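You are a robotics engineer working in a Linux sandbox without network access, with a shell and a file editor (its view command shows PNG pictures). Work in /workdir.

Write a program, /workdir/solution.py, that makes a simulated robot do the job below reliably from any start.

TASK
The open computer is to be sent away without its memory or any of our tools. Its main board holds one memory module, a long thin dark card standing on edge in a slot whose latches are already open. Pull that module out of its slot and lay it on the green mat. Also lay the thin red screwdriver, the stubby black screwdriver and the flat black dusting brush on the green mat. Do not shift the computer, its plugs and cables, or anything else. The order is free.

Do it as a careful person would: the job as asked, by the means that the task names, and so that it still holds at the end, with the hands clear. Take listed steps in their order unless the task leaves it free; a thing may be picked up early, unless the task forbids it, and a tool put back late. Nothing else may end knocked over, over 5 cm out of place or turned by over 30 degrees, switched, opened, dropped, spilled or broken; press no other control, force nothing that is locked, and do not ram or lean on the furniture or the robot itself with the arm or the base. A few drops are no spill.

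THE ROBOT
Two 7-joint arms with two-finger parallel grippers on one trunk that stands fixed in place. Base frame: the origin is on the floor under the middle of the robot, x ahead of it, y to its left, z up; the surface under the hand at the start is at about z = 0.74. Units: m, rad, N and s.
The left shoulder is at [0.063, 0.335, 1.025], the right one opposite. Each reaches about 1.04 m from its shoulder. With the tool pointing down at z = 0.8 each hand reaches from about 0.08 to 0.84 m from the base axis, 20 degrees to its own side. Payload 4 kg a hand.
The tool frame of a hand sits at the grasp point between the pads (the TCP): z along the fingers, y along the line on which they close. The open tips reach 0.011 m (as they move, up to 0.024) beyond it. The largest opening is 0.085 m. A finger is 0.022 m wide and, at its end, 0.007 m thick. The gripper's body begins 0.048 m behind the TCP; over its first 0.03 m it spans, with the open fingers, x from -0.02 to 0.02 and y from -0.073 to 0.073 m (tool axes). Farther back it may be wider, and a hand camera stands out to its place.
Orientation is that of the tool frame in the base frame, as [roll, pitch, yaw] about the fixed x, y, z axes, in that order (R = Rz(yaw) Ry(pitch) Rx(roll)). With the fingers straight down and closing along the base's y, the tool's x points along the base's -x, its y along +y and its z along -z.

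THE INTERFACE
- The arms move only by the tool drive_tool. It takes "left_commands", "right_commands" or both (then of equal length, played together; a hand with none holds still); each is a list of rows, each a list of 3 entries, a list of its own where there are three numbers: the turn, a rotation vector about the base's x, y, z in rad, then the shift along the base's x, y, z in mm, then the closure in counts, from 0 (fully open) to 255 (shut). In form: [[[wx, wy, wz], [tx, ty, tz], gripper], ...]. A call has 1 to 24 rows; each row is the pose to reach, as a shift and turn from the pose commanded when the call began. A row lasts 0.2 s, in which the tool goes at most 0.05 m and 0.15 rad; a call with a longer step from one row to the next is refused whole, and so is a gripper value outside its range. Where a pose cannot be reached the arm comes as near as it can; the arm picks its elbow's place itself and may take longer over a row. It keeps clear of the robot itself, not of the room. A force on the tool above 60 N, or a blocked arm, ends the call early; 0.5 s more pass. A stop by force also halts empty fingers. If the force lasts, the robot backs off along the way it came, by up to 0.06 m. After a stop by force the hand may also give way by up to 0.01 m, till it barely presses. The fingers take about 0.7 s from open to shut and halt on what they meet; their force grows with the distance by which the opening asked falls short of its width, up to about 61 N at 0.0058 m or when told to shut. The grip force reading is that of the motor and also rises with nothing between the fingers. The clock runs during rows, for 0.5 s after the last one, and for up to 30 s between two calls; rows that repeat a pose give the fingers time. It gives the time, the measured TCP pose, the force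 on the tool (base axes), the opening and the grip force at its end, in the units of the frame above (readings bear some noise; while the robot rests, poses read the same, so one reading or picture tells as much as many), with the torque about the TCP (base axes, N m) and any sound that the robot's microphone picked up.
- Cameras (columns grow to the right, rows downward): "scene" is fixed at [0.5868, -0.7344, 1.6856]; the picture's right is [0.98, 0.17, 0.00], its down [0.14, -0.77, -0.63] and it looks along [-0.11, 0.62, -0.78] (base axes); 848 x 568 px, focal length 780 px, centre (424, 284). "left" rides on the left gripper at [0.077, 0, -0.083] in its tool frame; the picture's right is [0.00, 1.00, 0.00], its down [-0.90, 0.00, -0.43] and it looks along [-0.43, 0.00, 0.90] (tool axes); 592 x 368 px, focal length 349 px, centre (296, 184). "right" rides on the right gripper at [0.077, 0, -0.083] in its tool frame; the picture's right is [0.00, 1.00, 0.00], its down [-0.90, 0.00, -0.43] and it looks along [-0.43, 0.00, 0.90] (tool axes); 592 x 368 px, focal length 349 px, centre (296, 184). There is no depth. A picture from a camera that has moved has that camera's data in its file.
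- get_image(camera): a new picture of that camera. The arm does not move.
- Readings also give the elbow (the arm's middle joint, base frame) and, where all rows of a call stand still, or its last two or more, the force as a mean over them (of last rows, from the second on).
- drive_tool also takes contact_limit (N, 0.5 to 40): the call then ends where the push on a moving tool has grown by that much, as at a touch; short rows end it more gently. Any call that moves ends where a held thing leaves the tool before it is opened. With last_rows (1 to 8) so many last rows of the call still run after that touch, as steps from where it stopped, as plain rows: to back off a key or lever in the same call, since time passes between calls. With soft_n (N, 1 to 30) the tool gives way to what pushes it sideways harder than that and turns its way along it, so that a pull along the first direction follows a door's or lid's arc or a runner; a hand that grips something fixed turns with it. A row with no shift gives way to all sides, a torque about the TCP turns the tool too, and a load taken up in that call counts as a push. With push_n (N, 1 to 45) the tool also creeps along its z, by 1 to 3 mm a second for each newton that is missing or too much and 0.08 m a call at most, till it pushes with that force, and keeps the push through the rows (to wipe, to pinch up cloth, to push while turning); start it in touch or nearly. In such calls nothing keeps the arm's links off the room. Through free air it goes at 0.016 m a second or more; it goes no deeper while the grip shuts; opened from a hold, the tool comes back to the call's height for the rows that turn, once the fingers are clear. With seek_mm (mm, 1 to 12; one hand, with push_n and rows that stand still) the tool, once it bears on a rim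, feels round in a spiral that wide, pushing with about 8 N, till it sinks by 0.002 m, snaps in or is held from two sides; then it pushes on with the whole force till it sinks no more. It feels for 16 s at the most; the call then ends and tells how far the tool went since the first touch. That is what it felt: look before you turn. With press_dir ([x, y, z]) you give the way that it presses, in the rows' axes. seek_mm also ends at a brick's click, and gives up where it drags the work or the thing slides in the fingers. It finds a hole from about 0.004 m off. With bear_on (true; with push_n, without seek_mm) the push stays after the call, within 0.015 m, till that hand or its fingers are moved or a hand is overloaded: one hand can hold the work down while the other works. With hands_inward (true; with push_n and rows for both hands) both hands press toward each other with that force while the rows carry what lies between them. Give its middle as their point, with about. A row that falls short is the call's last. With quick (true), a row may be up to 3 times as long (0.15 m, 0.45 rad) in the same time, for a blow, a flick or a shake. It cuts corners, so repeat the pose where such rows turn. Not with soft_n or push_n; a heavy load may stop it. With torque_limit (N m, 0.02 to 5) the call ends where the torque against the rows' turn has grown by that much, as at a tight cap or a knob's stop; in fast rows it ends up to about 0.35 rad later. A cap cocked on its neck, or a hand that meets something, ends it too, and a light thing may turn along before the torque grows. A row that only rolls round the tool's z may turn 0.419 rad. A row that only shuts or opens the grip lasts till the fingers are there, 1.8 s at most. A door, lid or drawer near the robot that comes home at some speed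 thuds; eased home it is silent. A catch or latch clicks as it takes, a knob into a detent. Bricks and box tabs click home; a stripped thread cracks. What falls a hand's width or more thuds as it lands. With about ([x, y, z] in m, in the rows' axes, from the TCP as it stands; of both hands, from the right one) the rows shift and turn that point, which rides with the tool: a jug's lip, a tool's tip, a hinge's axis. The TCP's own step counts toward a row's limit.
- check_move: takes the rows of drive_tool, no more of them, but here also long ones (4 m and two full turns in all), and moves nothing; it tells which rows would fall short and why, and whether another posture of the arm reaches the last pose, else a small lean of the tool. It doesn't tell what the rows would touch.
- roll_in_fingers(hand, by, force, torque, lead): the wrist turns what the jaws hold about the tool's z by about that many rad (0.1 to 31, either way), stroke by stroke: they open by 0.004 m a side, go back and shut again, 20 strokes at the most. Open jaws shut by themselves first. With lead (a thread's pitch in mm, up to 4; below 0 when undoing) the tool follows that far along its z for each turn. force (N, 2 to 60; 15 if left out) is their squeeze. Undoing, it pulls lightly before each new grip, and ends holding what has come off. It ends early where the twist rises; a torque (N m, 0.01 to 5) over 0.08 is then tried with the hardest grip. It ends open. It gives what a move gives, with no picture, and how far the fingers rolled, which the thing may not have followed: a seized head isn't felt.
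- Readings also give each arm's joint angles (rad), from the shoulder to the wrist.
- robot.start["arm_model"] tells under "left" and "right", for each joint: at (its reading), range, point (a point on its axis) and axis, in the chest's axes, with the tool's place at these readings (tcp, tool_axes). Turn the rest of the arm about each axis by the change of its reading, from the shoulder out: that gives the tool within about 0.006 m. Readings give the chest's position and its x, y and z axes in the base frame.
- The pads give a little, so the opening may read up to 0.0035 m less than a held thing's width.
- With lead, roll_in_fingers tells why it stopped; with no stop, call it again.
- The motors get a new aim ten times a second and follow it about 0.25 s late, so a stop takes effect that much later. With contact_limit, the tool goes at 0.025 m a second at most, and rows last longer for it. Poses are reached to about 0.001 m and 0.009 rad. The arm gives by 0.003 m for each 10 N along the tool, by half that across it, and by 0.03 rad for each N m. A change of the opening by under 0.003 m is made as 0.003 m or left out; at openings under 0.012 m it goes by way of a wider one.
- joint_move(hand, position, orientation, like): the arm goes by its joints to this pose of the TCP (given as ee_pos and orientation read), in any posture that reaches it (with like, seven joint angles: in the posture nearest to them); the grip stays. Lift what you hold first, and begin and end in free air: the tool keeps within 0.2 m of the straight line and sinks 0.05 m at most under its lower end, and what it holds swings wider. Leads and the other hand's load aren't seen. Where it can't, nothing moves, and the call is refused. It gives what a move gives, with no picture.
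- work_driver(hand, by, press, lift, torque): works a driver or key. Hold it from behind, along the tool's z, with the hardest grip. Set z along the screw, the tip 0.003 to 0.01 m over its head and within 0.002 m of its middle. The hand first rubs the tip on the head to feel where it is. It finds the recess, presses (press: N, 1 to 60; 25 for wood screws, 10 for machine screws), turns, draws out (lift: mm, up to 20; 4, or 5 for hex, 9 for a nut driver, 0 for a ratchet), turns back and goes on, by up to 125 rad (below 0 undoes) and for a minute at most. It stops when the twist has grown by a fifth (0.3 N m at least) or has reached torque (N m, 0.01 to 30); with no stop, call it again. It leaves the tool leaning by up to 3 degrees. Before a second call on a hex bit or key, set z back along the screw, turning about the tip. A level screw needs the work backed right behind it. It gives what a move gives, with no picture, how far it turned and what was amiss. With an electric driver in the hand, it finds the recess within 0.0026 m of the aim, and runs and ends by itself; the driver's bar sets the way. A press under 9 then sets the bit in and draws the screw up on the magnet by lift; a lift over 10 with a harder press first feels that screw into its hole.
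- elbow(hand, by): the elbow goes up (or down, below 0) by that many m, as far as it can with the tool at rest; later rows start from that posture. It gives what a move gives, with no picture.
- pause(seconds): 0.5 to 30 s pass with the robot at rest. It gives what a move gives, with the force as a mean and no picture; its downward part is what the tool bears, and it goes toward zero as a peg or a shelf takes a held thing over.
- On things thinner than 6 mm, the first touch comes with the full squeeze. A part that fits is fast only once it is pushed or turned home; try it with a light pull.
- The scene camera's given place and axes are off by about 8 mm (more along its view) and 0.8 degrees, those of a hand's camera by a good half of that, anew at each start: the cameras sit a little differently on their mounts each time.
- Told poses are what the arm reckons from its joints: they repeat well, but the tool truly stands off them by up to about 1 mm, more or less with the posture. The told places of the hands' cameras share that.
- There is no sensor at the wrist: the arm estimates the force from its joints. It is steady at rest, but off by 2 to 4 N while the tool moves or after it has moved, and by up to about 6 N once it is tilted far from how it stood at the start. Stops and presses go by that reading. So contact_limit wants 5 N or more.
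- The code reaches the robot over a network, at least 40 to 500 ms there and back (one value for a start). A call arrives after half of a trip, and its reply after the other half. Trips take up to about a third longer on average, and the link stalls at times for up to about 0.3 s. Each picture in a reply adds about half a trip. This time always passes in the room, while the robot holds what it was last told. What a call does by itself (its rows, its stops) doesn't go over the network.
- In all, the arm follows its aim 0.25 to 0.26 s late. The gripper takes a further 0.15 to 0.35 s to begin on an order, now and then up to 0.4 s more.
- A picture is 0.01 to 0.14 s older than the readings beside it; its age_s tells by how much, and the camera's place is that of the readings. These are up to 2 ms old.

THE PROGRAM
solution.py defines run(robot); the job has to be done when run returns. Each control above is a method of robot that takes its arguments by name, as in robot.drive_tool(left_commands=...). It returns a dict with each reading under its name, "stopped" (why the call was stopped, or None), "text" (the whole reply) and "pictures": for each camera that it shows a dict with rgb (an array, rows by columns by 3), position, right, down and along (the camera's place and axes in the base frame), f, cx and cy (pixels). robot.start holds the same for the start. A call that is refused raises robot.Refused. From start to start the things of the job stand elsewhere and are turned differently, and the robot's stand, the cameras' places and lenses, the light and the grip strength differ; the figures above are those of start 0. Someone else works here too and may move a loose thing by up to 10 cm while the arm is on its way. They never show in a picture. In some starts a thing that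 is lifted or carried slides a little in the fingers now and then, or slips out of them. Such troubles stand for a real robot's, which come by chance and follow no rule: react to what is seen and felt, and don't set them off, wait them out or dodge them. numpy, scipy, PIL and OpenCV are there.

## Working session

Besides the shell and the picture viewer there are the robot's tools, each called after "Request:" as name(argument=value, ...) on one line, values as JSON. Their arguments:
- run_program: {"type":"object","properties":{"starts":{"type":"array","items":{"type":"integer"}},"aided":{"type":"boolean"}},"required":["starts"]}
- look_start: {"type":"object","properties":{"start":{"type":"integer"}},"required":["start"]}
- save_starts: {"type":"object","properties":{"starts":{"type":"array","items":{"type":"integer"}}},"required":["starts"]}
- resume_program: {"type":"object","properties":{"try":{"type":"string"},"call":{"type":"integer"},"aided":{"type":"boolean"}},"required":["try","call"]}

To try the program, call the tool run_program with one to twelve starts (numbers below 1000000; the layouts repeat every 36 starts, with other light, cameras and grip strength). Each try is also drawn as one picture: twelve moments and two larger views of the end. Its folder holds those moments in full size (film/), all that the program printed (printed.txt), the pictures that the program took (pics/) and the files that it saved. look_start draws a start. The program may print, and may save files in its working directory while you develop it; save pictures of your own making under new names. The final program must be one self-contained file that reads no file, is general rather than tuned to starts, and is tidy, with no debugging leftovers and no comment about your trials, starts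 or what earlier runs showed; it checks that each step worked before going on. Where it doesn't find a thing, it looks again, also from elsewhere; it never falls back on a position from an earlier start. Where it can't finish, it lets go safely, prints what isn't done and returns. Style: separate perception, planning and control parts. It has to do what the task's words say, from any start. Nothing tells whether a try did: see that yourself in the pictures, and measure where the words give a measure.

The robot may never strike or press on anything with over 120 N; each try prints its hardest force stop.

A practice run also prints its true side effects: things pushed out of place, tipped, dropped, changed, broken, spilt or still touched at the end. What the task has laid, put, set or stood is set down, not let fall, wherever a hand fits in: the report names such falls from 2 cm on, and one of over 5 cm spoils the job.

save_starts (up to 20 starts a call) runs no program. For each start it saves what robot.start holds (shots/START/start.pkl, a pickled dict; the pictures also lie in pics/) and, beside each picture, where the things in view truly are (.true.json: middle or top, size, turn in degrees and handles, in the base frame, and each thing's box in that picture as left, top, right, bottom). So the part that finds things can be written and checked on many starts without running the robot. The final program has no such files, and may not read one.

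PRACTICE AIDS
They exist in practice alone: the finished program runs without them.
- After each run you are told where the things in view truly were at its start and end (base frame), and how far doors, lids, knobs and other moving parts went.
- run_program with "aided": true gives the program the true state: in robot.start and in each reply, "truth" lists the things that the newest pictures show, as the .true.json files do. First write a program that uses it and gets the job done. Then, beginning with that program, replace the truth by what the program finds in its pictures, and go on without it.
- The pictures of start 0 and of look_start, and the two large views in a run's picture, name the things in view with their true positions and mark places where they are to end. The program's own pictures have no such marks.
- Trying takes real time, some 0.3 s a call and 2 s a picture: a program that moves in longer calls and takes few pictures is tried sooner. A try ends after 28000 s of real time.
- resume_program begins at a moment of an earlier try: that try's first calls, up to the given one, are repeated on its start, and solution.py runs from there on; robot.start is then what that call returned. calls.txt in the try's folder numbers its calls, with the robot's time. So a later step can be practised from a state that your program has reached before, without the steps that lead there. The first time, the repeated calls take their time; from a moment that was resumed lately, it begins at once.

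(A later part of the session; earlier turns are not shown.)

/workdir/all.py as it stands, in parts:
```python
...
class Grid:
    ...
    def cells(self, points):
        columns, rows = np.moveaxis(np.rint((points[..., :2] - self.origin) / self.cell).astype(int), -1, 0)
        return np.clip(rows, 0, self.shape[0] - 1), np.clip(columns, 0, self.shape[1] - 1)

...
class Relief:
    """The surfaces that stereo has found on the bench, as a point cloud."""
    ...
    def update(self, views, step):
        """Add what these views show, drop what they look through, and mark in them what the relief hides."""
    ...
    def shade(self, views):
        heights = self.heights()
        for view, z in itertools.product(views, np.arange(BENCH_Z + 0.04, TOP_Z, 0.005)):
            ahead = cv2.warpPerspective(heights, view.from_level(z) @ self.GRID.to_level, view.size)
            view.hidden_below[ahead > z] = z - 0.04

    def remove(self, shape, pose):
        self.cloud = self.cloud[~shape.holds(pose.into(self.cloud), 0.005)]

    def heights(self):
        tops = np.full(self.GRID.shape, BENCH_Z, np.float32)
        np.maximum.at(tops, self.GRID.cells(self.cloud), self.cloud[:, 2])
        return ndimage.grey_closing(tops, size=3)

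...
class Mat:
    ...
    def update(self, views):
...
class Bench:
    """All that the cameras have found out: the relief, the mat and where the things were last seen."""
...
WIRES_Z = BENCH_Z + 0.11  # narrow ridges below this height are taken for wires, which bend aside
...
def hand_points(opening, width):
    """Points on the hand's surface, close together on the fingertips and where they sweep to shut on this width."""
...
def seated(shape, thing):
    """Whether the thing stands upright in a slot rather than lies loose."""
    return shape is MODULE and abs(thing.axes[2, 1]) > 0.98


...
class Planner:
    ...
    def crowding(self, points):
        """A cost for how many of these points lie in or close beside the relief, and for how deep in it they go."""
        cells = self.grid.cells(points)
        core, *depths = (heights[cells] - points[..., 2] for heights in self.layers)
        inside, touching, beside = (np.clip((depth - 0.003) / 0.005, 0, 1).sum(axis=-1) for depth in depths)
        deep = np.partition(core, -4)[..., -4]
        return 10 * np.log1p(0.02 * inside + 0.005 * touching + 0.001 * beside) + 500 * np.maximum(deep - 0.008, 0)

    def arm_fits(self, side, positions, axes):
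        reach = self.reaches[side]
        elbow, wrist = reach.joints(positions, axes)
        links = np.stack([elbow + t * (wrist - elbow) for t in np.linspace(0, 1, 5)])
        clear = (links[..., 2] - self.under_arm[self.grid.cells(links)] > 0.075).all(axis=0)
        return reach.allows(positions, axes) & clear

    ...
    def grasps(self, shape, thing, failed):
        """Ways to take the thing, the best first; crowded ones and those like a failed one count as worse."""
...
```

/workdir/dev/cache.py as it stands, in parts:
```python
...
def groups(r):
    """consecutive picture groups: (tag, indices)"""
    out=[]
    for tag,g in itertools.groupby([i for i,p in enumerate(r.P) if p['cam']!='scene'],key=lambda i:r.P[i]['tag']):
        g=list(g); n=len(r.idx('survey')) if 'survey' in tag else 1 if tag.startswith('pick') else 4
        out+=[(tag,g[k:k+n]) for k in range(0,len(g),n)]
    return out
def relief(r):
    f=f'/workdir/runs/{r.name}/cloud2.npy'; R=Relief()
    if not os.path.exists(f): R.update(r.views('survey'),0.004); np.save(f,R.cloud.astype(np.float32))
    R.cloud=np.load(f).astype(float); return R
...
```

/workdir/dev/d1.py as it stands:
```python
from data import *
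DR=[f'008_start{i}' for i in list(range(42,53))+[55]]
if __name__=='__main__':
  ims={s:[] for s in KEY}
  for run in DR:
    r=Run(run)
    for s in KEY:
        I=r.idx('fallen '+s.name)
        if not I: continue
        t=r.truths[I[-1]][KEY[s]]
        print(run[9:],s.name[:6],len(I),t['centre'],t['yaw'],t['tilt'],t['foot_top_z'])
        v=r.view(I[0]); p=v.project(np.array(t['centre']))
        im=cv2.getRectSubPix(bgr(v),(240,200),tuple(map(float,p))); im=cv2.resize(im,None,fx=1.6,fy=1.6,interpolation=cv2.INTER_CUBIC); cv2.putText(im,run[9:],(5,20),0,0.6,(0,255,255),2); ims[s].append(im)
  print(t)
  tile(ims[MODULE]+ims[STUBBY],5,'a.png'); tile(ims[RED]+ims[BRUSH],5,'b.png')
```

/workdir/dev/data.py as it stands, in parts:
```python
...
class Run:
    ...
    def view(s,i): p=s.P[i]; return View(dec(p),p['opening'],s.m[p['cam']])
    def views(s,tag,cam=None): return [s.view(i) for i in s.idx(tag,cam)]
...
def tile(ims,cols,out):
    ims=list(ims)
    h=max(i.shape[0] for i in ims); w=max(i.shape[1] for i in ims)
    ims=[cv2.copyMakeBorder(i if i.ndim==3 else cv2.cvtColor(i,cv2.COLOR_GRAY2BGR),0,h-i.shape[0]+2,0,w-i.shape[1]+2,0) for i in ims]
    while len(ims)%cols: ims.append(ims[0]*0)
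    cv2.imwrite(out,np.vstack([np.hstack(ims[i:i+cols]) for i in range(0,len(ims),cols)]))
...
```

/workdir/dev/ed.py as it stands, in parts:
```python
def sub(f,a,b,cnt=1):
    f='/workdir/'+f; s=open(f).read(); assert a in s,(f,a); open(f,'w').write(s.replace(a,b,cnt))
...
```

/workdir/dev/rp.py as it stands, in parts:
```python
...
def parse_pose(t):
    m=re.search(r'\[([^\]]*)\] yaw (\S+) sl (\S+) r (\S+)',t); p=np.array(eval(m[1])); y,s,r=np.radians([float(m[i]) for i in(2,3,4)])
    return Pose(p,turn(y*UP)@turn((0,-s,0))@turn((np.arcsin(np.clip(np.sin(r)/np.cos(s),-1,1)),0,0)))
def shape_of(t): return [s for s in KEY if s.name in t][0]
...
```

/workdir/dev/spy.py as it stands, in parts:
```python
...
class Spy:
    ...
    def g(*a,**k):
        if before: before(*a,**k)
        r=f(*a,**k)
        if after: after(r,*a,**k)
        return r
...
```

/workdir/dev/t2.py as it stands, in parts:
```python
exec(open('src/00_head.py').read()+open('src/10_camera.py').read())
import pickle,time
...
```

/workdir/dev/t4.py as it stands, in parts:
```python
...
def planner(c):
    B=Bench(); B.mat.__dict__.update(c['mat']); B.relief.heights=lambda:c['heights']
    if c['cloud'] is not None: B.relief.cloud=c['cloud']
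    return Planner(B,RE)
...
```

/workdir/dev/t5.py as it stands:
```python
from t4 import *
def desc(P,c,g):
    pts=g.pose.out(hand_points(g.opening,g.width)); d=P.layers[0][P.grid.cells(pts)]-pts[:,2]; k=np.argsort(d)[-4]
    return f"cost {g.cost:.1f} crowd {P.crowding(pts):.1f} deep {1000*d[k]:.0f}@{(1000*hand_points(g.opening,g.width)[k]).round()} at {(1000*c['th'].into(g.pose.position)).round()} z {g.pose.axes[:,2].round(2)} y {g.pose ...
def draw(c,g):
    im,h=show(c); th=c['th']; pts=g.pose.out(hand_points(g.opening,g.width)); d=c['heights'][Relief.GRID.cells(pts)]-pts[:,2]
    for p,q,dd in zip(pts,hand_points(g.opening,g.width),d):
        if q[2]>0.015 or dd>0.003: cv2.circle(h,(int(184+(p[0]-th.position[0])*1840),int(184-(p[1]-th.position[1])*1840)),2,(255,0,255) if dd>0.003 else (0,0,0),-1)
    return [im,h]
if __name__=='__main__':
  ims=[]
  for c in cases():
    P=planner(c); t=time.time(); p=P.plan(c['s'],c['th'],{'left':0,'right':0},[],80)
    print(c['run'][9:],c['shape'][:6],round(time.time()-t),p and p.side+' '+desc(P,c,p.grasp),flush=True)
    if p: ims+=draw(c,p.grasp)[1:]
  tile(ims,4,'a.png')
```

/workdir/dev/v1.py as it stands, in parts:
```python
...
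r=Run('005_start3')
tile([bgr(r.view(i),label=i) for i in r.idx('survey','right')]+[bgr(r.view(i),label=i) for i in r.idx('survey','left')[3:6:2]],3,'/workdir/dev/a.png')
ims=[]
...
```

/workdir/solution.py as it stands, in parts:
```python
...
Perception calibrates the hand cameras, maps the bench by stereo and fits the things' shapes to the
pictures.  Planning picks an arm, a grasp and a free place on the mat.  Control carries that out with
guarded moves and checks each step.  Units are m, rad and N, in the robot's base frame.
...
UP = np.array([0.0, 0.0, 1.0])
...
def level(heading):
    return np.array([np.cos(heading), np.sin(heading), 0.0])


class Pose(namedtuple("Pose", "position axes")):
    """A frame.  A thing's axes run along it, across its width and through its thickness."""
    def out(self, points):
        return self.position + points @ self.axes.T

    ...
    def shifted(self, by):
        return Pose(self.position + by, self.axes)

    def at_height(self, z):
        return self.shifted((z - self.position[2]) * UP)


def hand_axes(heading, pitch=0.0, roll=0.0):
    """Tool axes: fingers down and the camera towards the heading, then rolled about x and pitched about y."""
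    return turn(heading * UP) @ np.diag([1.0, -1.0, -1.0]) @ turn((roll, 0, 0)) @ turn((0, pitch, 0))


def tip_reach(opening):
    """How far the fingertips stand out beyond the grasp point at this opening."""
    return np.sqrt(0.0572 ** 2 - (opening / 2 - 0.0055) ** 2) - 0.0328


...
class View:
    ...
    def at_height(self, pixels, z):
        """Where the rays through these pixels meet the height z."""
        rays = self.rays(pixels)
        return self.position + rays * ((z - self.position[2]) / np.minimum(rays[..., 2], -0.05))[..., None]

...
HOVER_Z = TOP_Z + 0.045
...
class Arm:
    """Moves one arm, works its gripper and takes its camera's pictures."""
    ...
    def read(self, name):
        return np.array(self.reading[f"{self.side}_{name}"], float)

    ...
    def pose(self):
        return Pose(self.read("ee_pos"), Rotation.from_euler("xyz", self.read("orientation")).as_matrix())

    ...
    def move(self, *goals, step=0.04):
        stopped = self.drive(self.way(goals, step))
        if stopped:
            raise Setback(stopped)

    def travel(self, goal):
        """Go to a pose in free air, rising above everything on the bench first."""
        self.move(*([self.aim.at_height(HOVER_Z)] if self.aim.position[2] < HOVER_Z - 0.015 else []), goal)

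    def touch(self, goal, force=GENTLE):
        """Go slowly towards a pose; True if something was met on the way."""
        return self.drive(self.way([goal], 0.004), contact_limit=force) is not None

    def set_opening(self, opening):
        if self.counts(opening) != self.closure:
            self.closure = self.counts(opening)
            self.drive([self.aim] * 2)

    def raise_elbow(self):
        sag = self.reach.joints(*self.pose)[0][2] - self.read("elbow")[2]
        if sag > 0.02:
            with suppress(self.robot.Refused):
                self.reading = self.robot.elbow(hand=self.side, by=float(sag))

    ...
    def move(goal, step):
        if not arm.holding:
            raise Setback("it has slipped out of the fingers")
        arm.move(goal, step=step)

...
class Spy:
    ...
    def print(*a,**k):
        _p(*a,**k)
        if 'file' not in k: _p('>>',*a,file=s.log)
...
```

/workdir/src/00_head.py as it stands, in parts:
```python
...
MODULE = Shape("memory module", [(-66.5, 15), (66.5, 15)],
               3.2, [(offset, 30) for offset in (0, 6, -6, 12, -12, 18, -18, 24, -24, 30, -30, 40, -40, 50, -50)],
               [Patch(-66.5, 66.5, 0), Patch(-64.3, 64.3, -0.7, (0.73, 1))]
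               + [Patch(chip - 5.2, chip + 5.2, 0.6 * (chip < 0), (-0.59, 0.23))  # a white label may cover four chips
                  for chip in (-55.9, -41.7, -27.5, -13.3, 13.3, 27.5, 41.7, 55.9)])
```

View /workdir/runs/017_start118/film.png

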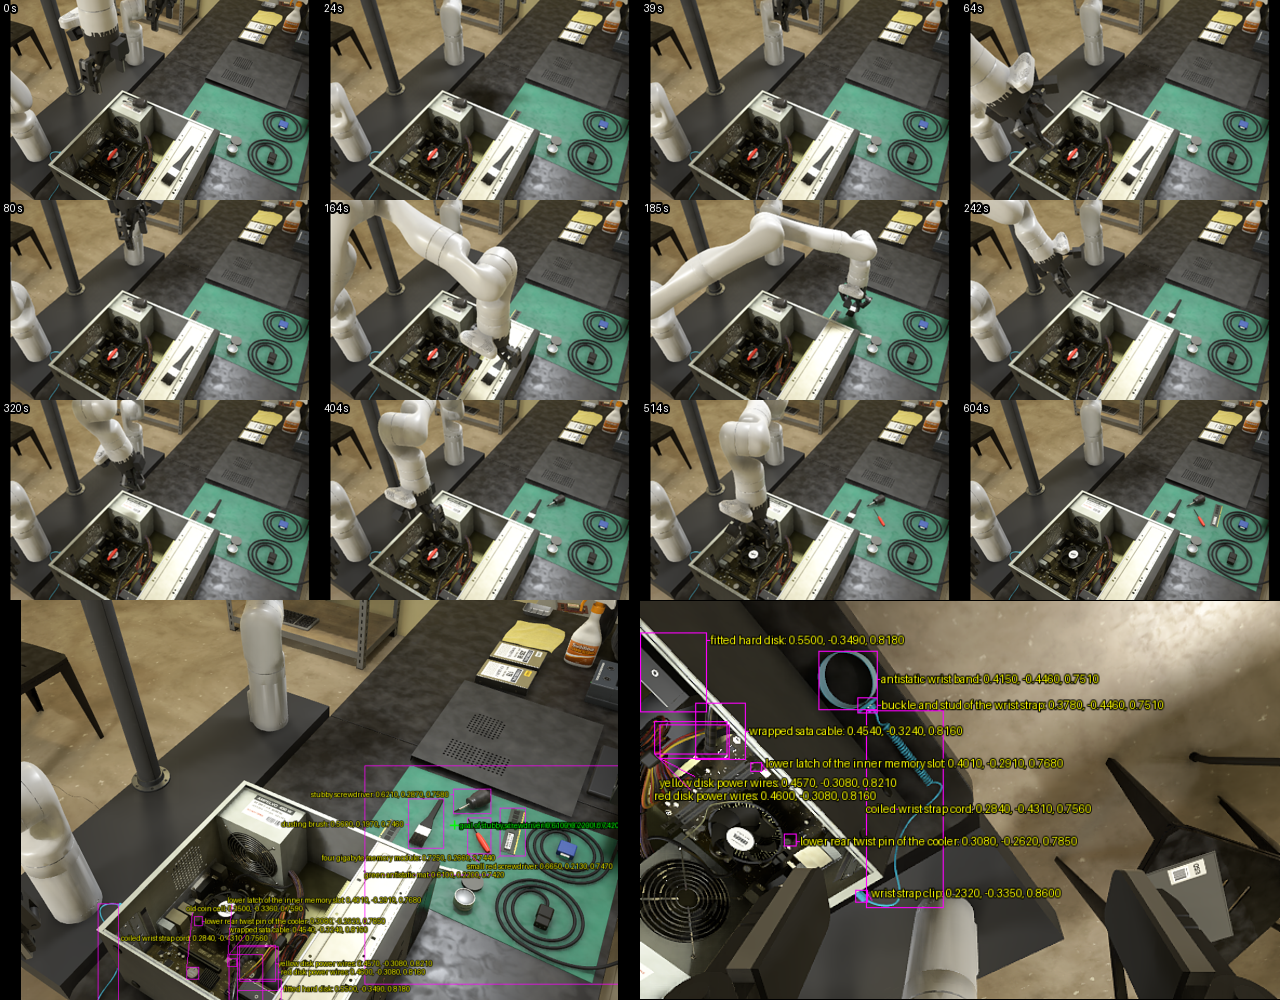

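```bash
cd /workdir; dev/mkres MODULE 017_start120; cat > dev/probe.py <<'E'

def run(robot):
    L,A=Arm(robot,'left'),Arm(robot,'right'); L.travel(L.rest); A.travel(Pose(np.array([0.46,-0.28,0.99]),hand_axes(np.pi/2))); ims=[]
    def truth(keep=True):
        r=robot.get_image(camera=A.side); t=[t for t in r['truth'] if t['name'].startswith('four')]
        if keep: ims.append(r['pictures'][A.side]['rgb'][120:,130:460,::-1])
        return t[0] if t else None
    for st,pitch,roll,op,dx,deep in VARS:
        A.set_opening(0.05); t=truth(0); c=np.array(t['centre']); yaw=np.radians((t['yaw']+90)%180); al=level(yaw)
        ax=hand_axes(yaw,np.radians(pitch),np.radians(roll))
        at=lambda dz,o,dx=dx: Pose(c+st/1000*al+dz*UP+(dx/1000,0,0)-ax[:,2]*tip_reach(o),ax)
        A.travel(at(0,0).at_height(HOVER_Z)); A.set_opening(op/1000); A.raise_elbow()
        tip=lambda: ((A.pose.out(np.array([0,0,tip_reach(A.opening)]))-c-st/1000*al)*1000).round(1).tolist()
        rep=lambda n: f" {n}{'!' if A.reading['stopped'] else ''} {tip()} F{A.read('ft_force').round().astype(int).tolist()} op{1000*A.opening:.1f}"+(' CLICK' if A.reading.get('heard') else '')
        s=f'{st,pitch,roll,op,dx,deep} Z{ax[:,2].round(2)} {t["centre"]} {t["yaw"]} {t["tilt"]}\n  '
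        A.move(at(0.07,0),step=0.02)
        A.touch(at(0.015,0.03),20); s+=rep('high')
        A.touch(at(-deep/1000,0.03),20); s+=rep('low'); t=truth(); s+=f" tilt {t and t['tilt']}"
        A.set_opening(0); s+=rep('shut')+f" g{A.read('gripper_force')}"; truth()
        A.touch(A.pose.shifted(0.012*UP),40); t=truth(); s+=f' LIFT {t and t["centre"]} {A.opening}'
        A.touch(A.aim.shifted(-0.010*UP),8); A.set_opening(op/1000-0.003)
        print(s); A.move(A.aim.shifted(0.06*UP),step=0.005); A.move(A.aim.at_height(0.93),step=0.02)
    cv2.imwrite('/workdir/dev/a.png',(255*(np.vstack([np.hstack(ims[k:k+3]) for k in range(0,len(ims),3)])/255)**.65).astype(np.uint8))
VARS=[(-68,12,0,40,0,5),(-68,12,8,40,0,5),(-64,20,5,40,0,4),(-70,0,5,40,0,6)]
E
cat src/*.py dev/probe.py > solution.py; python -c "
from solution import *
print(hand_axes(np.pi/2,np.radians(12),np.radians(8)).round(2))"
```

```text
017_start120 188 544.7
[[ 0.03  0.99 -0.14]
 [ 0.98 -0.    0.21]
 [ 0.21 -0.14 -0.97]]
```

```bash
cd /workdir; sed -i 's/^VARS=.*/VARS=[(-68,12,0,40,0,5),(-68,12,-8,40,0,5),(-64,20,-5,40,0,4),(-70,0,-5,40,0,6)]/' dev/probe.py; cat src/*.py dev/probe.py > solution.py
```

```text
(no output)
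```

Request:
resume_program(try="017_start120", call=188, aided=true)

```text
start 120: the program ran to its end; ended at 652 s after 66 calls; force stops 0; side effects: none; picture: runs/018_start120/film.png
truly, at the start (base frame, m): four gigabyte memory module middle [0.461, -0.164, 0.773], turned 0.0 degrees; green antistatic mat top [0.66, 0.27, 0.742], turned 0.0 degrees; small red screwdriver middle [0.395, -0.158, 0.807], turned 0.0 degrees; dusting brush middle [0.616, -0.056, 0.907], turned 95.0 degrees; stubby screwdriver middle [0.407, -0.017, 0.911], turned 5.0 degrees; yellow and orange power wires middle [0.495, -0.142, 0.81]; yellow and red power wires middle [0.494, -0.149, 0.808]; grey and black power wires middle [0.494, -0.156, 0.807]; yellow and black power wires middle [0.495, -0.145, 0.808]; red power wires middle [0.494, -0.163, 0.806]; black and brown power wires middle [0.494, -0.152, 0.806]; purple and black power wires middle [0.494, -0.159, 0.805]; red and black power wires middle [0.495, -0.17, 0.804]; yellow disk power wires middle [0.507, -0.258, 0.821]; black and green power wires middle [0.495, -0.165, 0.803]; red and black power wires middle [0.495, -0.176, 0.803]
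truly, at the end (base frame, m): four gigabyte memory module middle [0.46, -0.16, 0.765], turned 180.0 degrees; green antistatic mat top [0.66, 0.27, 0.742], turned 0.0 degrees; small red screwdriver middle [0.601, 0.284, 0.747], turned 45.0 degrees; dusting brush middle [0.665, 0.309, 0.746], turned 136.0 degrees; stubby screwdriver middle [0.752, 0.342, 0.758], turned 45.0 degrees; yellow disk power wires middle [0.506, -0.258, 0.821]; red disk power wires middle [0.508, -0.258, 0.816]; wrapped sata cable middle [0.504, -0.276, 0.813]; red and black power wires middle [0.494, -0.176, 0.803]; orange power wires middle [0.494, -0.178, 0.801]; red and black power wires middle [0.493, -0.17, 0.804]; orange and blue power wires middle [0.494, -0.172, 0.802]; data plug at the disk middle [0.52, -0.309, 0.826], turned 179.0 degrees; red power wires middle [0.493, -0.163, 0.806]; black and green power wires middle [0.493, -0.165, 0.803]; grey and black power wires middle [0.493, -0.156, 0.807]
truly, parts that move: computer power button slides from 0 (shut) to 2 (open) mm: -0 at the start, -0 to -0 on the way, -0 at the end; power supply fan turns from 0 (shut) to 360 (open) degrees: -0 at the start, -0 to -0 on the way, -0 at the end; power supply rocker switch turns from -11 (shut) to 11 (open) degrees: -11 at the start, -11 to -11 on the way, -11 at the end; upper rear twist pin of the cooler turns from 0 (shut) to 90 (open) degrees: 0 at the start, 0 to 0 on the way, 0 at the end; upper latch of the inner memory slot turns from 0 (shut) to 28 (open) degrees: 28 at the start, 28 to 28 on the way, 28 at the end; upper latch of the outer memory slot turns from 0 (shut) to 28 (open) degrees: 28 at the start, 28 to 28 on the way, 28 at the end; lower rear twist pin of the cooler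 turns from 0 (shut) to 90 (open) degrees: 0 at the start, 0 to 0 on the way, 0 at the end; lower front twist pin of the cooler turns from 0 (shut) to 90 (open) degrees: 0 at the start, 0 to 0.6 on the way, 0.3 at the end
(-68, 12, 0, 40, 0, 5) Z[ 0.    0.21 -0.98] [0.458, -0.162, 0.764] -180.0 93
   high [0.2, -0.2, 16.4] F[0, -1, 1] op40.4 low [-0.1, -0.6, -2.9] F[0, 0, 4] op40.4 tilt 93 shut [-1.2, -0.2, -2.7] F[-2, -1, 6] op30.4 g54.7 LIFT [0.46, -0.16, 0.776] 0.0304
(-68, 12, -8, 40, 0, 5) Z[ 0.14  0.21 -0.97] [0.459, -0.161, 0.765] 180.0 93
   high [-0.1, 0.2, 16.2] F[1, 0, 2] op40.0 low [-0.3, -0.7, -0.8] F[-1, -2, 10] op40.0 tilt 93 shut [-2.2, 0.3, -2.1] F[-4, -1, 11] op16.8 g54.7 LIFT [0.461, -0.159, 0.765] 0.0159
(-64, 20, -5, 40, 0, 4) Z[ 0.08  0.34 -0.94] [0.461, -0.159, 0.765] 180.0 93
   high! [-0.0, -0.4, 24.7] F[3, -1, 2] op40.4 low [-0.7, -0.6, -1.0] F[0, -2, 9] op40.8 tilt 92 shut [-2.4, -0.3, -1.1] F[-3, -2, 13] op29.6 g54.8 LIFT [0.461, -0.159, 0.776] 0.0296
(-70, 0, -5, 40, 0, 6) Z[ 0.09 -0.   -1.  ] [0.461, -0.159, 0.765] 180.0 93
   high [-0.4, 0.2, 15.5] F[0, 1, 1] op40.0 low [0.2, -0.1, -3.8] F[0, 0, 2] op40.0 tilt 93 shut [-1.8, 0.1, -4.5] F[-1, 0, 3] op30.4 g54.8 LIFT [0.462, -0.159, 0.776] 0.0304
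```

```bash
cd /workdir/dev; cat t4.py ed.py cache.py; ls ../runs/*/plans.pk*
```

```text
from rp import *
st=pickle.load(open(glob.glob('/workdir/shots/*/start.pkl')[0],'rb')); RE={s:Reach(np.array(st['arm_model'][s]['point'][1])+st['chest position']) for s in ('left','right')}
def cases(pat='010_*',only='None'):
    from v9 import plans
    for f in sorted(glob.glob(f'/workdir/runs/{pat}/plans.pk*')):
        for c in pickle.load(open(f,'rb')) if f[-1]=='l' else plans(f.split('/')[3])[-1:]:
            if only in c['line']: c['run']=f.split('/')[3]; c['s']=shape_of(c['shape']); c['th']=Pose(*c['thing']); yield c
def planner(c):
    B=Bench(); B.mat.__dict__.update(c['mat']); B.relief.heights=lambda:c['heights']
    if c['cloud'] is not None: B.relief.cloud=c['cloud']
    return Planner(B,RE)
def him(H,c,h=0.1):
    (r0,r1),(c0,c1)=Relief.GRID.cells(np.array([c-h,c+h])); im=cv2.applyColorMap(np.clip((H[r0:r1,c0:c1]-0.73)/0.21*255,0,255).astype(np.uint8),cv2.COLORMAP_TURBO)
    return cv2.resize(im[::-1],(368,368),interpolation=0)
def show(c,g=None):
    r=Run(c['run']); v=r.view(c['pic']); s,th=c['s'],c['th']
    im=cv2.resize(cv2.getRectSubPix(bgr(v),(300,300),tuple(map(float,v.project(th.position)))),(368,368),interpolation=cv2.INTER_CUBIC); cv2.putText(im,c['run'][9:],(5,20),0,0.6,(0,255,255),2)
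    h=him(c['heights'],th.position)
    for p in th.out(s.body(0.01)): cv2.circle(h,(int(184+(p[0]-th.position[0])*1840),int(184-(p[1]-th.position[1])*1840)),1,(255,255,255))
    return [im,h]
if __name__=='__main__':
  ims=[]
  for c in cases():
    P=planner(c); G=P.grasps(c['s'],c['th'],[]); g=G[0]
    print(c['run'],c['shape'],c['th'].position,[(round(g.cost,1),round(np.degrees(g.pitch)),g.pose.axes[:,2].round(1).tolist(),[bool(P.arm_fits(sd,np.array([g.pose.position,g.pose.at_height(HOVER_Z-.01).position]),g.pose.axes).all()) for sd in RE]) for g in G[:2]])
    ims+=show(c)
  tile(ims,4,'a.png')
def sub(f,a,b,cnt=1):
    f='/workdir/'+f; s=open(f).read(); assert a in s,(f,a); open(f,'w').write(s.replace(a,b,cnt))
def between(f,a,b,new):
    f='/workdir/'+f; s=open(f).read(); i=s.index(a); j=s.index(b,i) if b else len(s); open(f,'w').write(s[:i]+new+s[j:])
from d1 import *
cv2.setNumThreads(1)
R7=[f'007_start{i}' for i in (15,16,17,18,19,2,8,36,37,39,40,41)]
def groups(r):
    """consecutive picture groups: (tag, indices)"""
    out=[]
    for tag,g in itertools.groupby([i for i,p in enumerate(r.P) if p['cam']!='scene'],key=lambda i:r.P[i]['tag']):
        g=list(g); n=len(r.idx('survey')) if 'survey' in tag else 1 if tag.startswith('pick') else 4
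        out+=[(tag,g[k:k+n]) for k in range(0,len(g),n)]
    return out
def relief(r):
    f=f'/workdir/runs/{r.name}/cloud2.npy'; R=Relief()
    if not os.path.exists(f): R.update(r.views('survey'),0.004); np.save(f,R.cloud.astype(np.float32))
    R.cloud=np.load(f).astype(float); return R
if __name__=='__main__':
    for run in (DR+R7)[int(sys.argv[1])::2]: t=time.time(); print(run,len(relief(Run(run)).cloud),time.time()-t,flush=True)
../runs/010_start74/plans.pkl
../runs/010_start76/plans.pkl
../runs/010_start77/plans.pkl
../runs/010_start78/plans.pkl
../runs/010_start79/plans.pkl
../runs/010_start81/plans.pkl
../runs/010_start83/plans.pkl
../runs/011_start108/plans.pk
../runs/011_start109/plans.pk
../runs/011_start110/plans.pk
../runs/011_start85/plans.pk
../runs/011_start86/plans.pk
../runs/011_start87/plans.pk
../runs/011_start88/plans.pk
../runs/011_start89/plans.pk
../runs/011_start90/plans.pk
../runs/011_start91/plans.pk
../runs/013_start88/plans.pk
../runs/014_start91/plans.pk
../runs/017_start111/plans.pk
../runs/017_start112/plans.pk
../runs/017_start113/plans.pk
../runs/017_start114/plans.pk
../runs/017_start115/plans.pk
../runs/017_start116/plans.pk
../runs/017_start117/plans.pk
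../runs/017_start118/plans.pk
../runs/017_start119/plans.pk
../runs/017_start120/plans.pk
```

```bash
cd /workdir/dev; python - <<'E'
from ed import *
sub('src/00_head.py','(0, 6, -6, 12, -12, 18, -18, 24, -24, 30, -30, 40, -40, 50, -50)','(0, 12, -12, 24, -24, 40, -40, 50, -50, 62, -62, 69, -69)')
E
cat > t7.py <<'E'
from t5 import *
def plans(run):
    f=open(f'/workdir/runs/{run}/plans.pk','rb'); out=[]
    while True:
        try: out.append(pickle.load(f))
        except EOFError: return out
def fallen(run):
    for c in plans(run):
        c['run']=run; c['s']=shape_of(c['shape']); c['th']=Pose(*c['thing'])
        if c['s'] is MODULE and not seated(MODULE,c['th']): return c
RUNS=['017_start120']+[f'011_start{i}' for i in (85,86,87,88,89,90,91,108,109,110)]
def fmt(P,c,g):
    i=lambda v,m=1000:','.join(str(round(m*x)) for x in v); hp=hand_points(g.opening,g.width); pts=g.pose.out(hp); d=P.layers[0][P.grid.cells(pts)]-pts[:,2]; k=np.argsort(d)[-4]
    arms=''.join(s[0] for s in RE if P.arm_fits(s,np.array([g.pose.position,g.pose.at_height(HOVER_Z-.01).position]),g.pose.axes).all())
    return f"{arms} cost {g.cost:.1f} crowd {P.crowding(pts):.1f} deep {1000*d[k]:.0f}@{i(hp[k])} tip {i(g.pose.out(np.array([0,0,tip_reach(g.width)]))-c['th'].position)} Z {i(g.pose.axes[:,2],100)} X {i(g.pose.axes[:2,0],100)} op {i([g.opening,g.width])}{' F' if g.by_faces else ''}"
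if __name__=='__main__':
  for run in RUNS[int(sys.argv[1])::2]:
    c=fallen(run)
    if not c: continue
    P=planner(c); print(run,c['th'].position,c['th'].axes[:,2].round(2))
    G=[g for g in itertools.islice(P.grasps(MODULE,c['th'],[]),1500) if any(P.arm_fits(s,np.array([g.pose.position,g.pose.at_height(HOVER_Z-.01).position]),g.pose.axes).all() for s in RE)]
    print('  ',fmt(P,c,G[0]))
    E=[g for g in G if g.pose.out(np.array([0,0,0.023]))[1]-c['th'].position[1]<-0.06]
    if E and E[0] is not G[0]: print('  E',fmt(P,c,E[0]))
E
time ./par t7.py
```

```text
017_start120 [ 0.4583 -0.1614  0.7641] [0.01 0.   1.  ]
   lr cost 11.3 crowd 7.3 deep -5@11,22,23 tip -1,62,0 Z 0,17,-99 X 2,-98 op 39,30
  E r cost 11.3 crowd 2.6 deep 2@11,-35,19 tip 3,-62,-4 Z 22,8,-97 X -45,89 op 61,30
011_start86 [ 0.4547 -0.1625  0.7637] [ 0.04 -0.    1.  ]
   lr cost 10.7 crowd 2.9 deep 3@-6,-66,-27 tip 0,-69,0 Z 7,-16,-98 X 41,-89 op 61,30
011_start88 [ 0.4526 -0.2115  0.765 ] [ 0.01 -0.    1.  ]
   r cost 9.5 crowd 1.9 deep 2@0,-66,-27 tip -2,-69,0 Z 7,-16,-98 X 39,-91 op 61,30
011_start90 [ 0.4534 -0.2134  0.7631] [-0.02 -0.    1.  ]
   lr cost 9.5 crowd 6.1 deep -4@11,24,21 tip -4,62,0 Z -1,17,-98 X 6,-98 op 48,30
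  E lr cost 11.5 crowd 2.7 deep 3@-11,30,19 tip 5,-62,-4 Z 30,-6,-95 X 44,-88 op 61,30
011_start110 [ 0.4636 -0.2191  0.7645] [-0.03 -0.01  1.  ]
   r cost 12.1 crowd 7.3 deep 4@11,24,8 tip -25,64,1 Z -9,24,-97 X 35,-90 op 39,30
  E r cost 15.8 crowd 9.0 deep -9@8,-38,19 tip 25,-64,-2 Z 0,0,-100 X 6,100 op 61,30
011_start89 [ 0.4095 -0.2721  0.7638] [-0.05 -0.02  1.  ]
   r cost 10.0 crowd 5.0 deep 0@18,44,-15 tip -19,66,1 Z -7,26,-96 X 26,-93 op 39,30
  E r cost 15.9 crowd 12.8 deep 1@19,48,-25 tip 19,-66,-3 Z 0,1,-100 X -27,96 op 48,30
011_start91 [ 0.4619 -0.2144  0.7632] [-0.03 -0.    1.  ]
   r cost 12.9 crowd 8.3 deep -5@8,-24,23 tip -6,62,1 Z -2,26,-97 X 9,-96 op 39,30
  E lr cost 13.7 crowd 4.7 deep 4@-11,33,19 tip 7,-62,-3 Z 34,-12,-93 X 44,-85 op 61,30
011_start109 [ 0.511  -0.0936  0.7558] [0.02 0.08 1.  ]
   lr cost 30.0 crowd 21.9 deep 21@-11,20,19 tip 14,-48,5 Z 24,-32,-91 X 61,-68 op 61,30
  E lr cost 37.6 crowd 27.8 deep 27@-11,18,21 tip 19,-66,7 Z 30,-38,-88 X 59,-65 op 52,30
real	0m42.554s
user	1m7.297s
sys	0m0.504s
```

```bash
cd /workdir/dev; cat > rp2.py <<'E'
# rebuild the cloud at each plan call of a run: rp2.py k run...
from rp import *
for run in sys.argv[2:][int(sys.argv[1])::2]:
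    r=Run(run); B=Bench(); B.relief=relief(r); B.relief.cloud=B.relief.cloud.astype(np.float32); V=r.views('survey'); B.relief.shade(V); B.mat.update(V); del V
    G={I[-1]:(t,I) for t,I in groups(r)}; out=[]
    for l in open(f'/workdir/runs/{run}/log.txt'):
        if l.startswith('  pic'):
            i=int(l.split()[1])
            if i in G and G[i][0].startswith(('close','far')) and 'memory' in G[i][0]:
                V=[r.view(k) for k in G[i][1]]; B.relief.update(V,0.012*(0.21 if G[i][0][0]=='c' else 0.38))
        if l.startswith('located'):
            s=shape_of(l); th=parse_pose(l); B.relief.remove(s,th)
        if l.startswith('plan') and s is MODULE:
            out.append(dict(shape=s.name,thing=tuple(th),pic=i,line=l[:40],heights=B.relief.heights(),mat=copy.deepcopy(B.mat.__dict__),cloud=B.relief.cloud.copy()))
            if not seated(s,th): break
    pickle.dump(out,open(f'/workdir/runs/{run}/mod.pkl','wb')); print(run,len(out),flush=True)
E
time ./par rp2.py 017_start120 011_start86 011_start88 011_start89 011_start90 011_start91 011_start109 011_start110
cat > h2.py <<'E'
from t7 import *
ims=[]
for run in ['017_start120','011_start88','011_start89']:
    c=pickle.load(open(f'/workdir/runs/{run}/mod.pkl','rb'))[-1]; C=c['cloud']; G=Relief.GRID; H=c['heights']; p=c['thing'][0]+(0.02,-0.02,0)
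    lows=H.copy(); np.minimum.at(lows,G.cells(C),C[:,2])
    solid=np.where((H-lows>0.03)&(H<WIRES_Z),lows,H)
    op=ndimage.grey_opening(solid,7); s2=np.where((solid-op>0.03)&(H<WIRES_Z),op,solid)
    ims+=[him(x,p,0.12) for x in (H,solid,s2)]
tile(ims,3,'a.png')
E
python h2.py
```

```text
017_start120 2
011_start88 3
011_start90 3
011_start109 2
011_start86 3
011_start89 3
011_start91 3
011_start110 2
real	3m51.360s
user	6m41.068s
sys	0m1.877s
```

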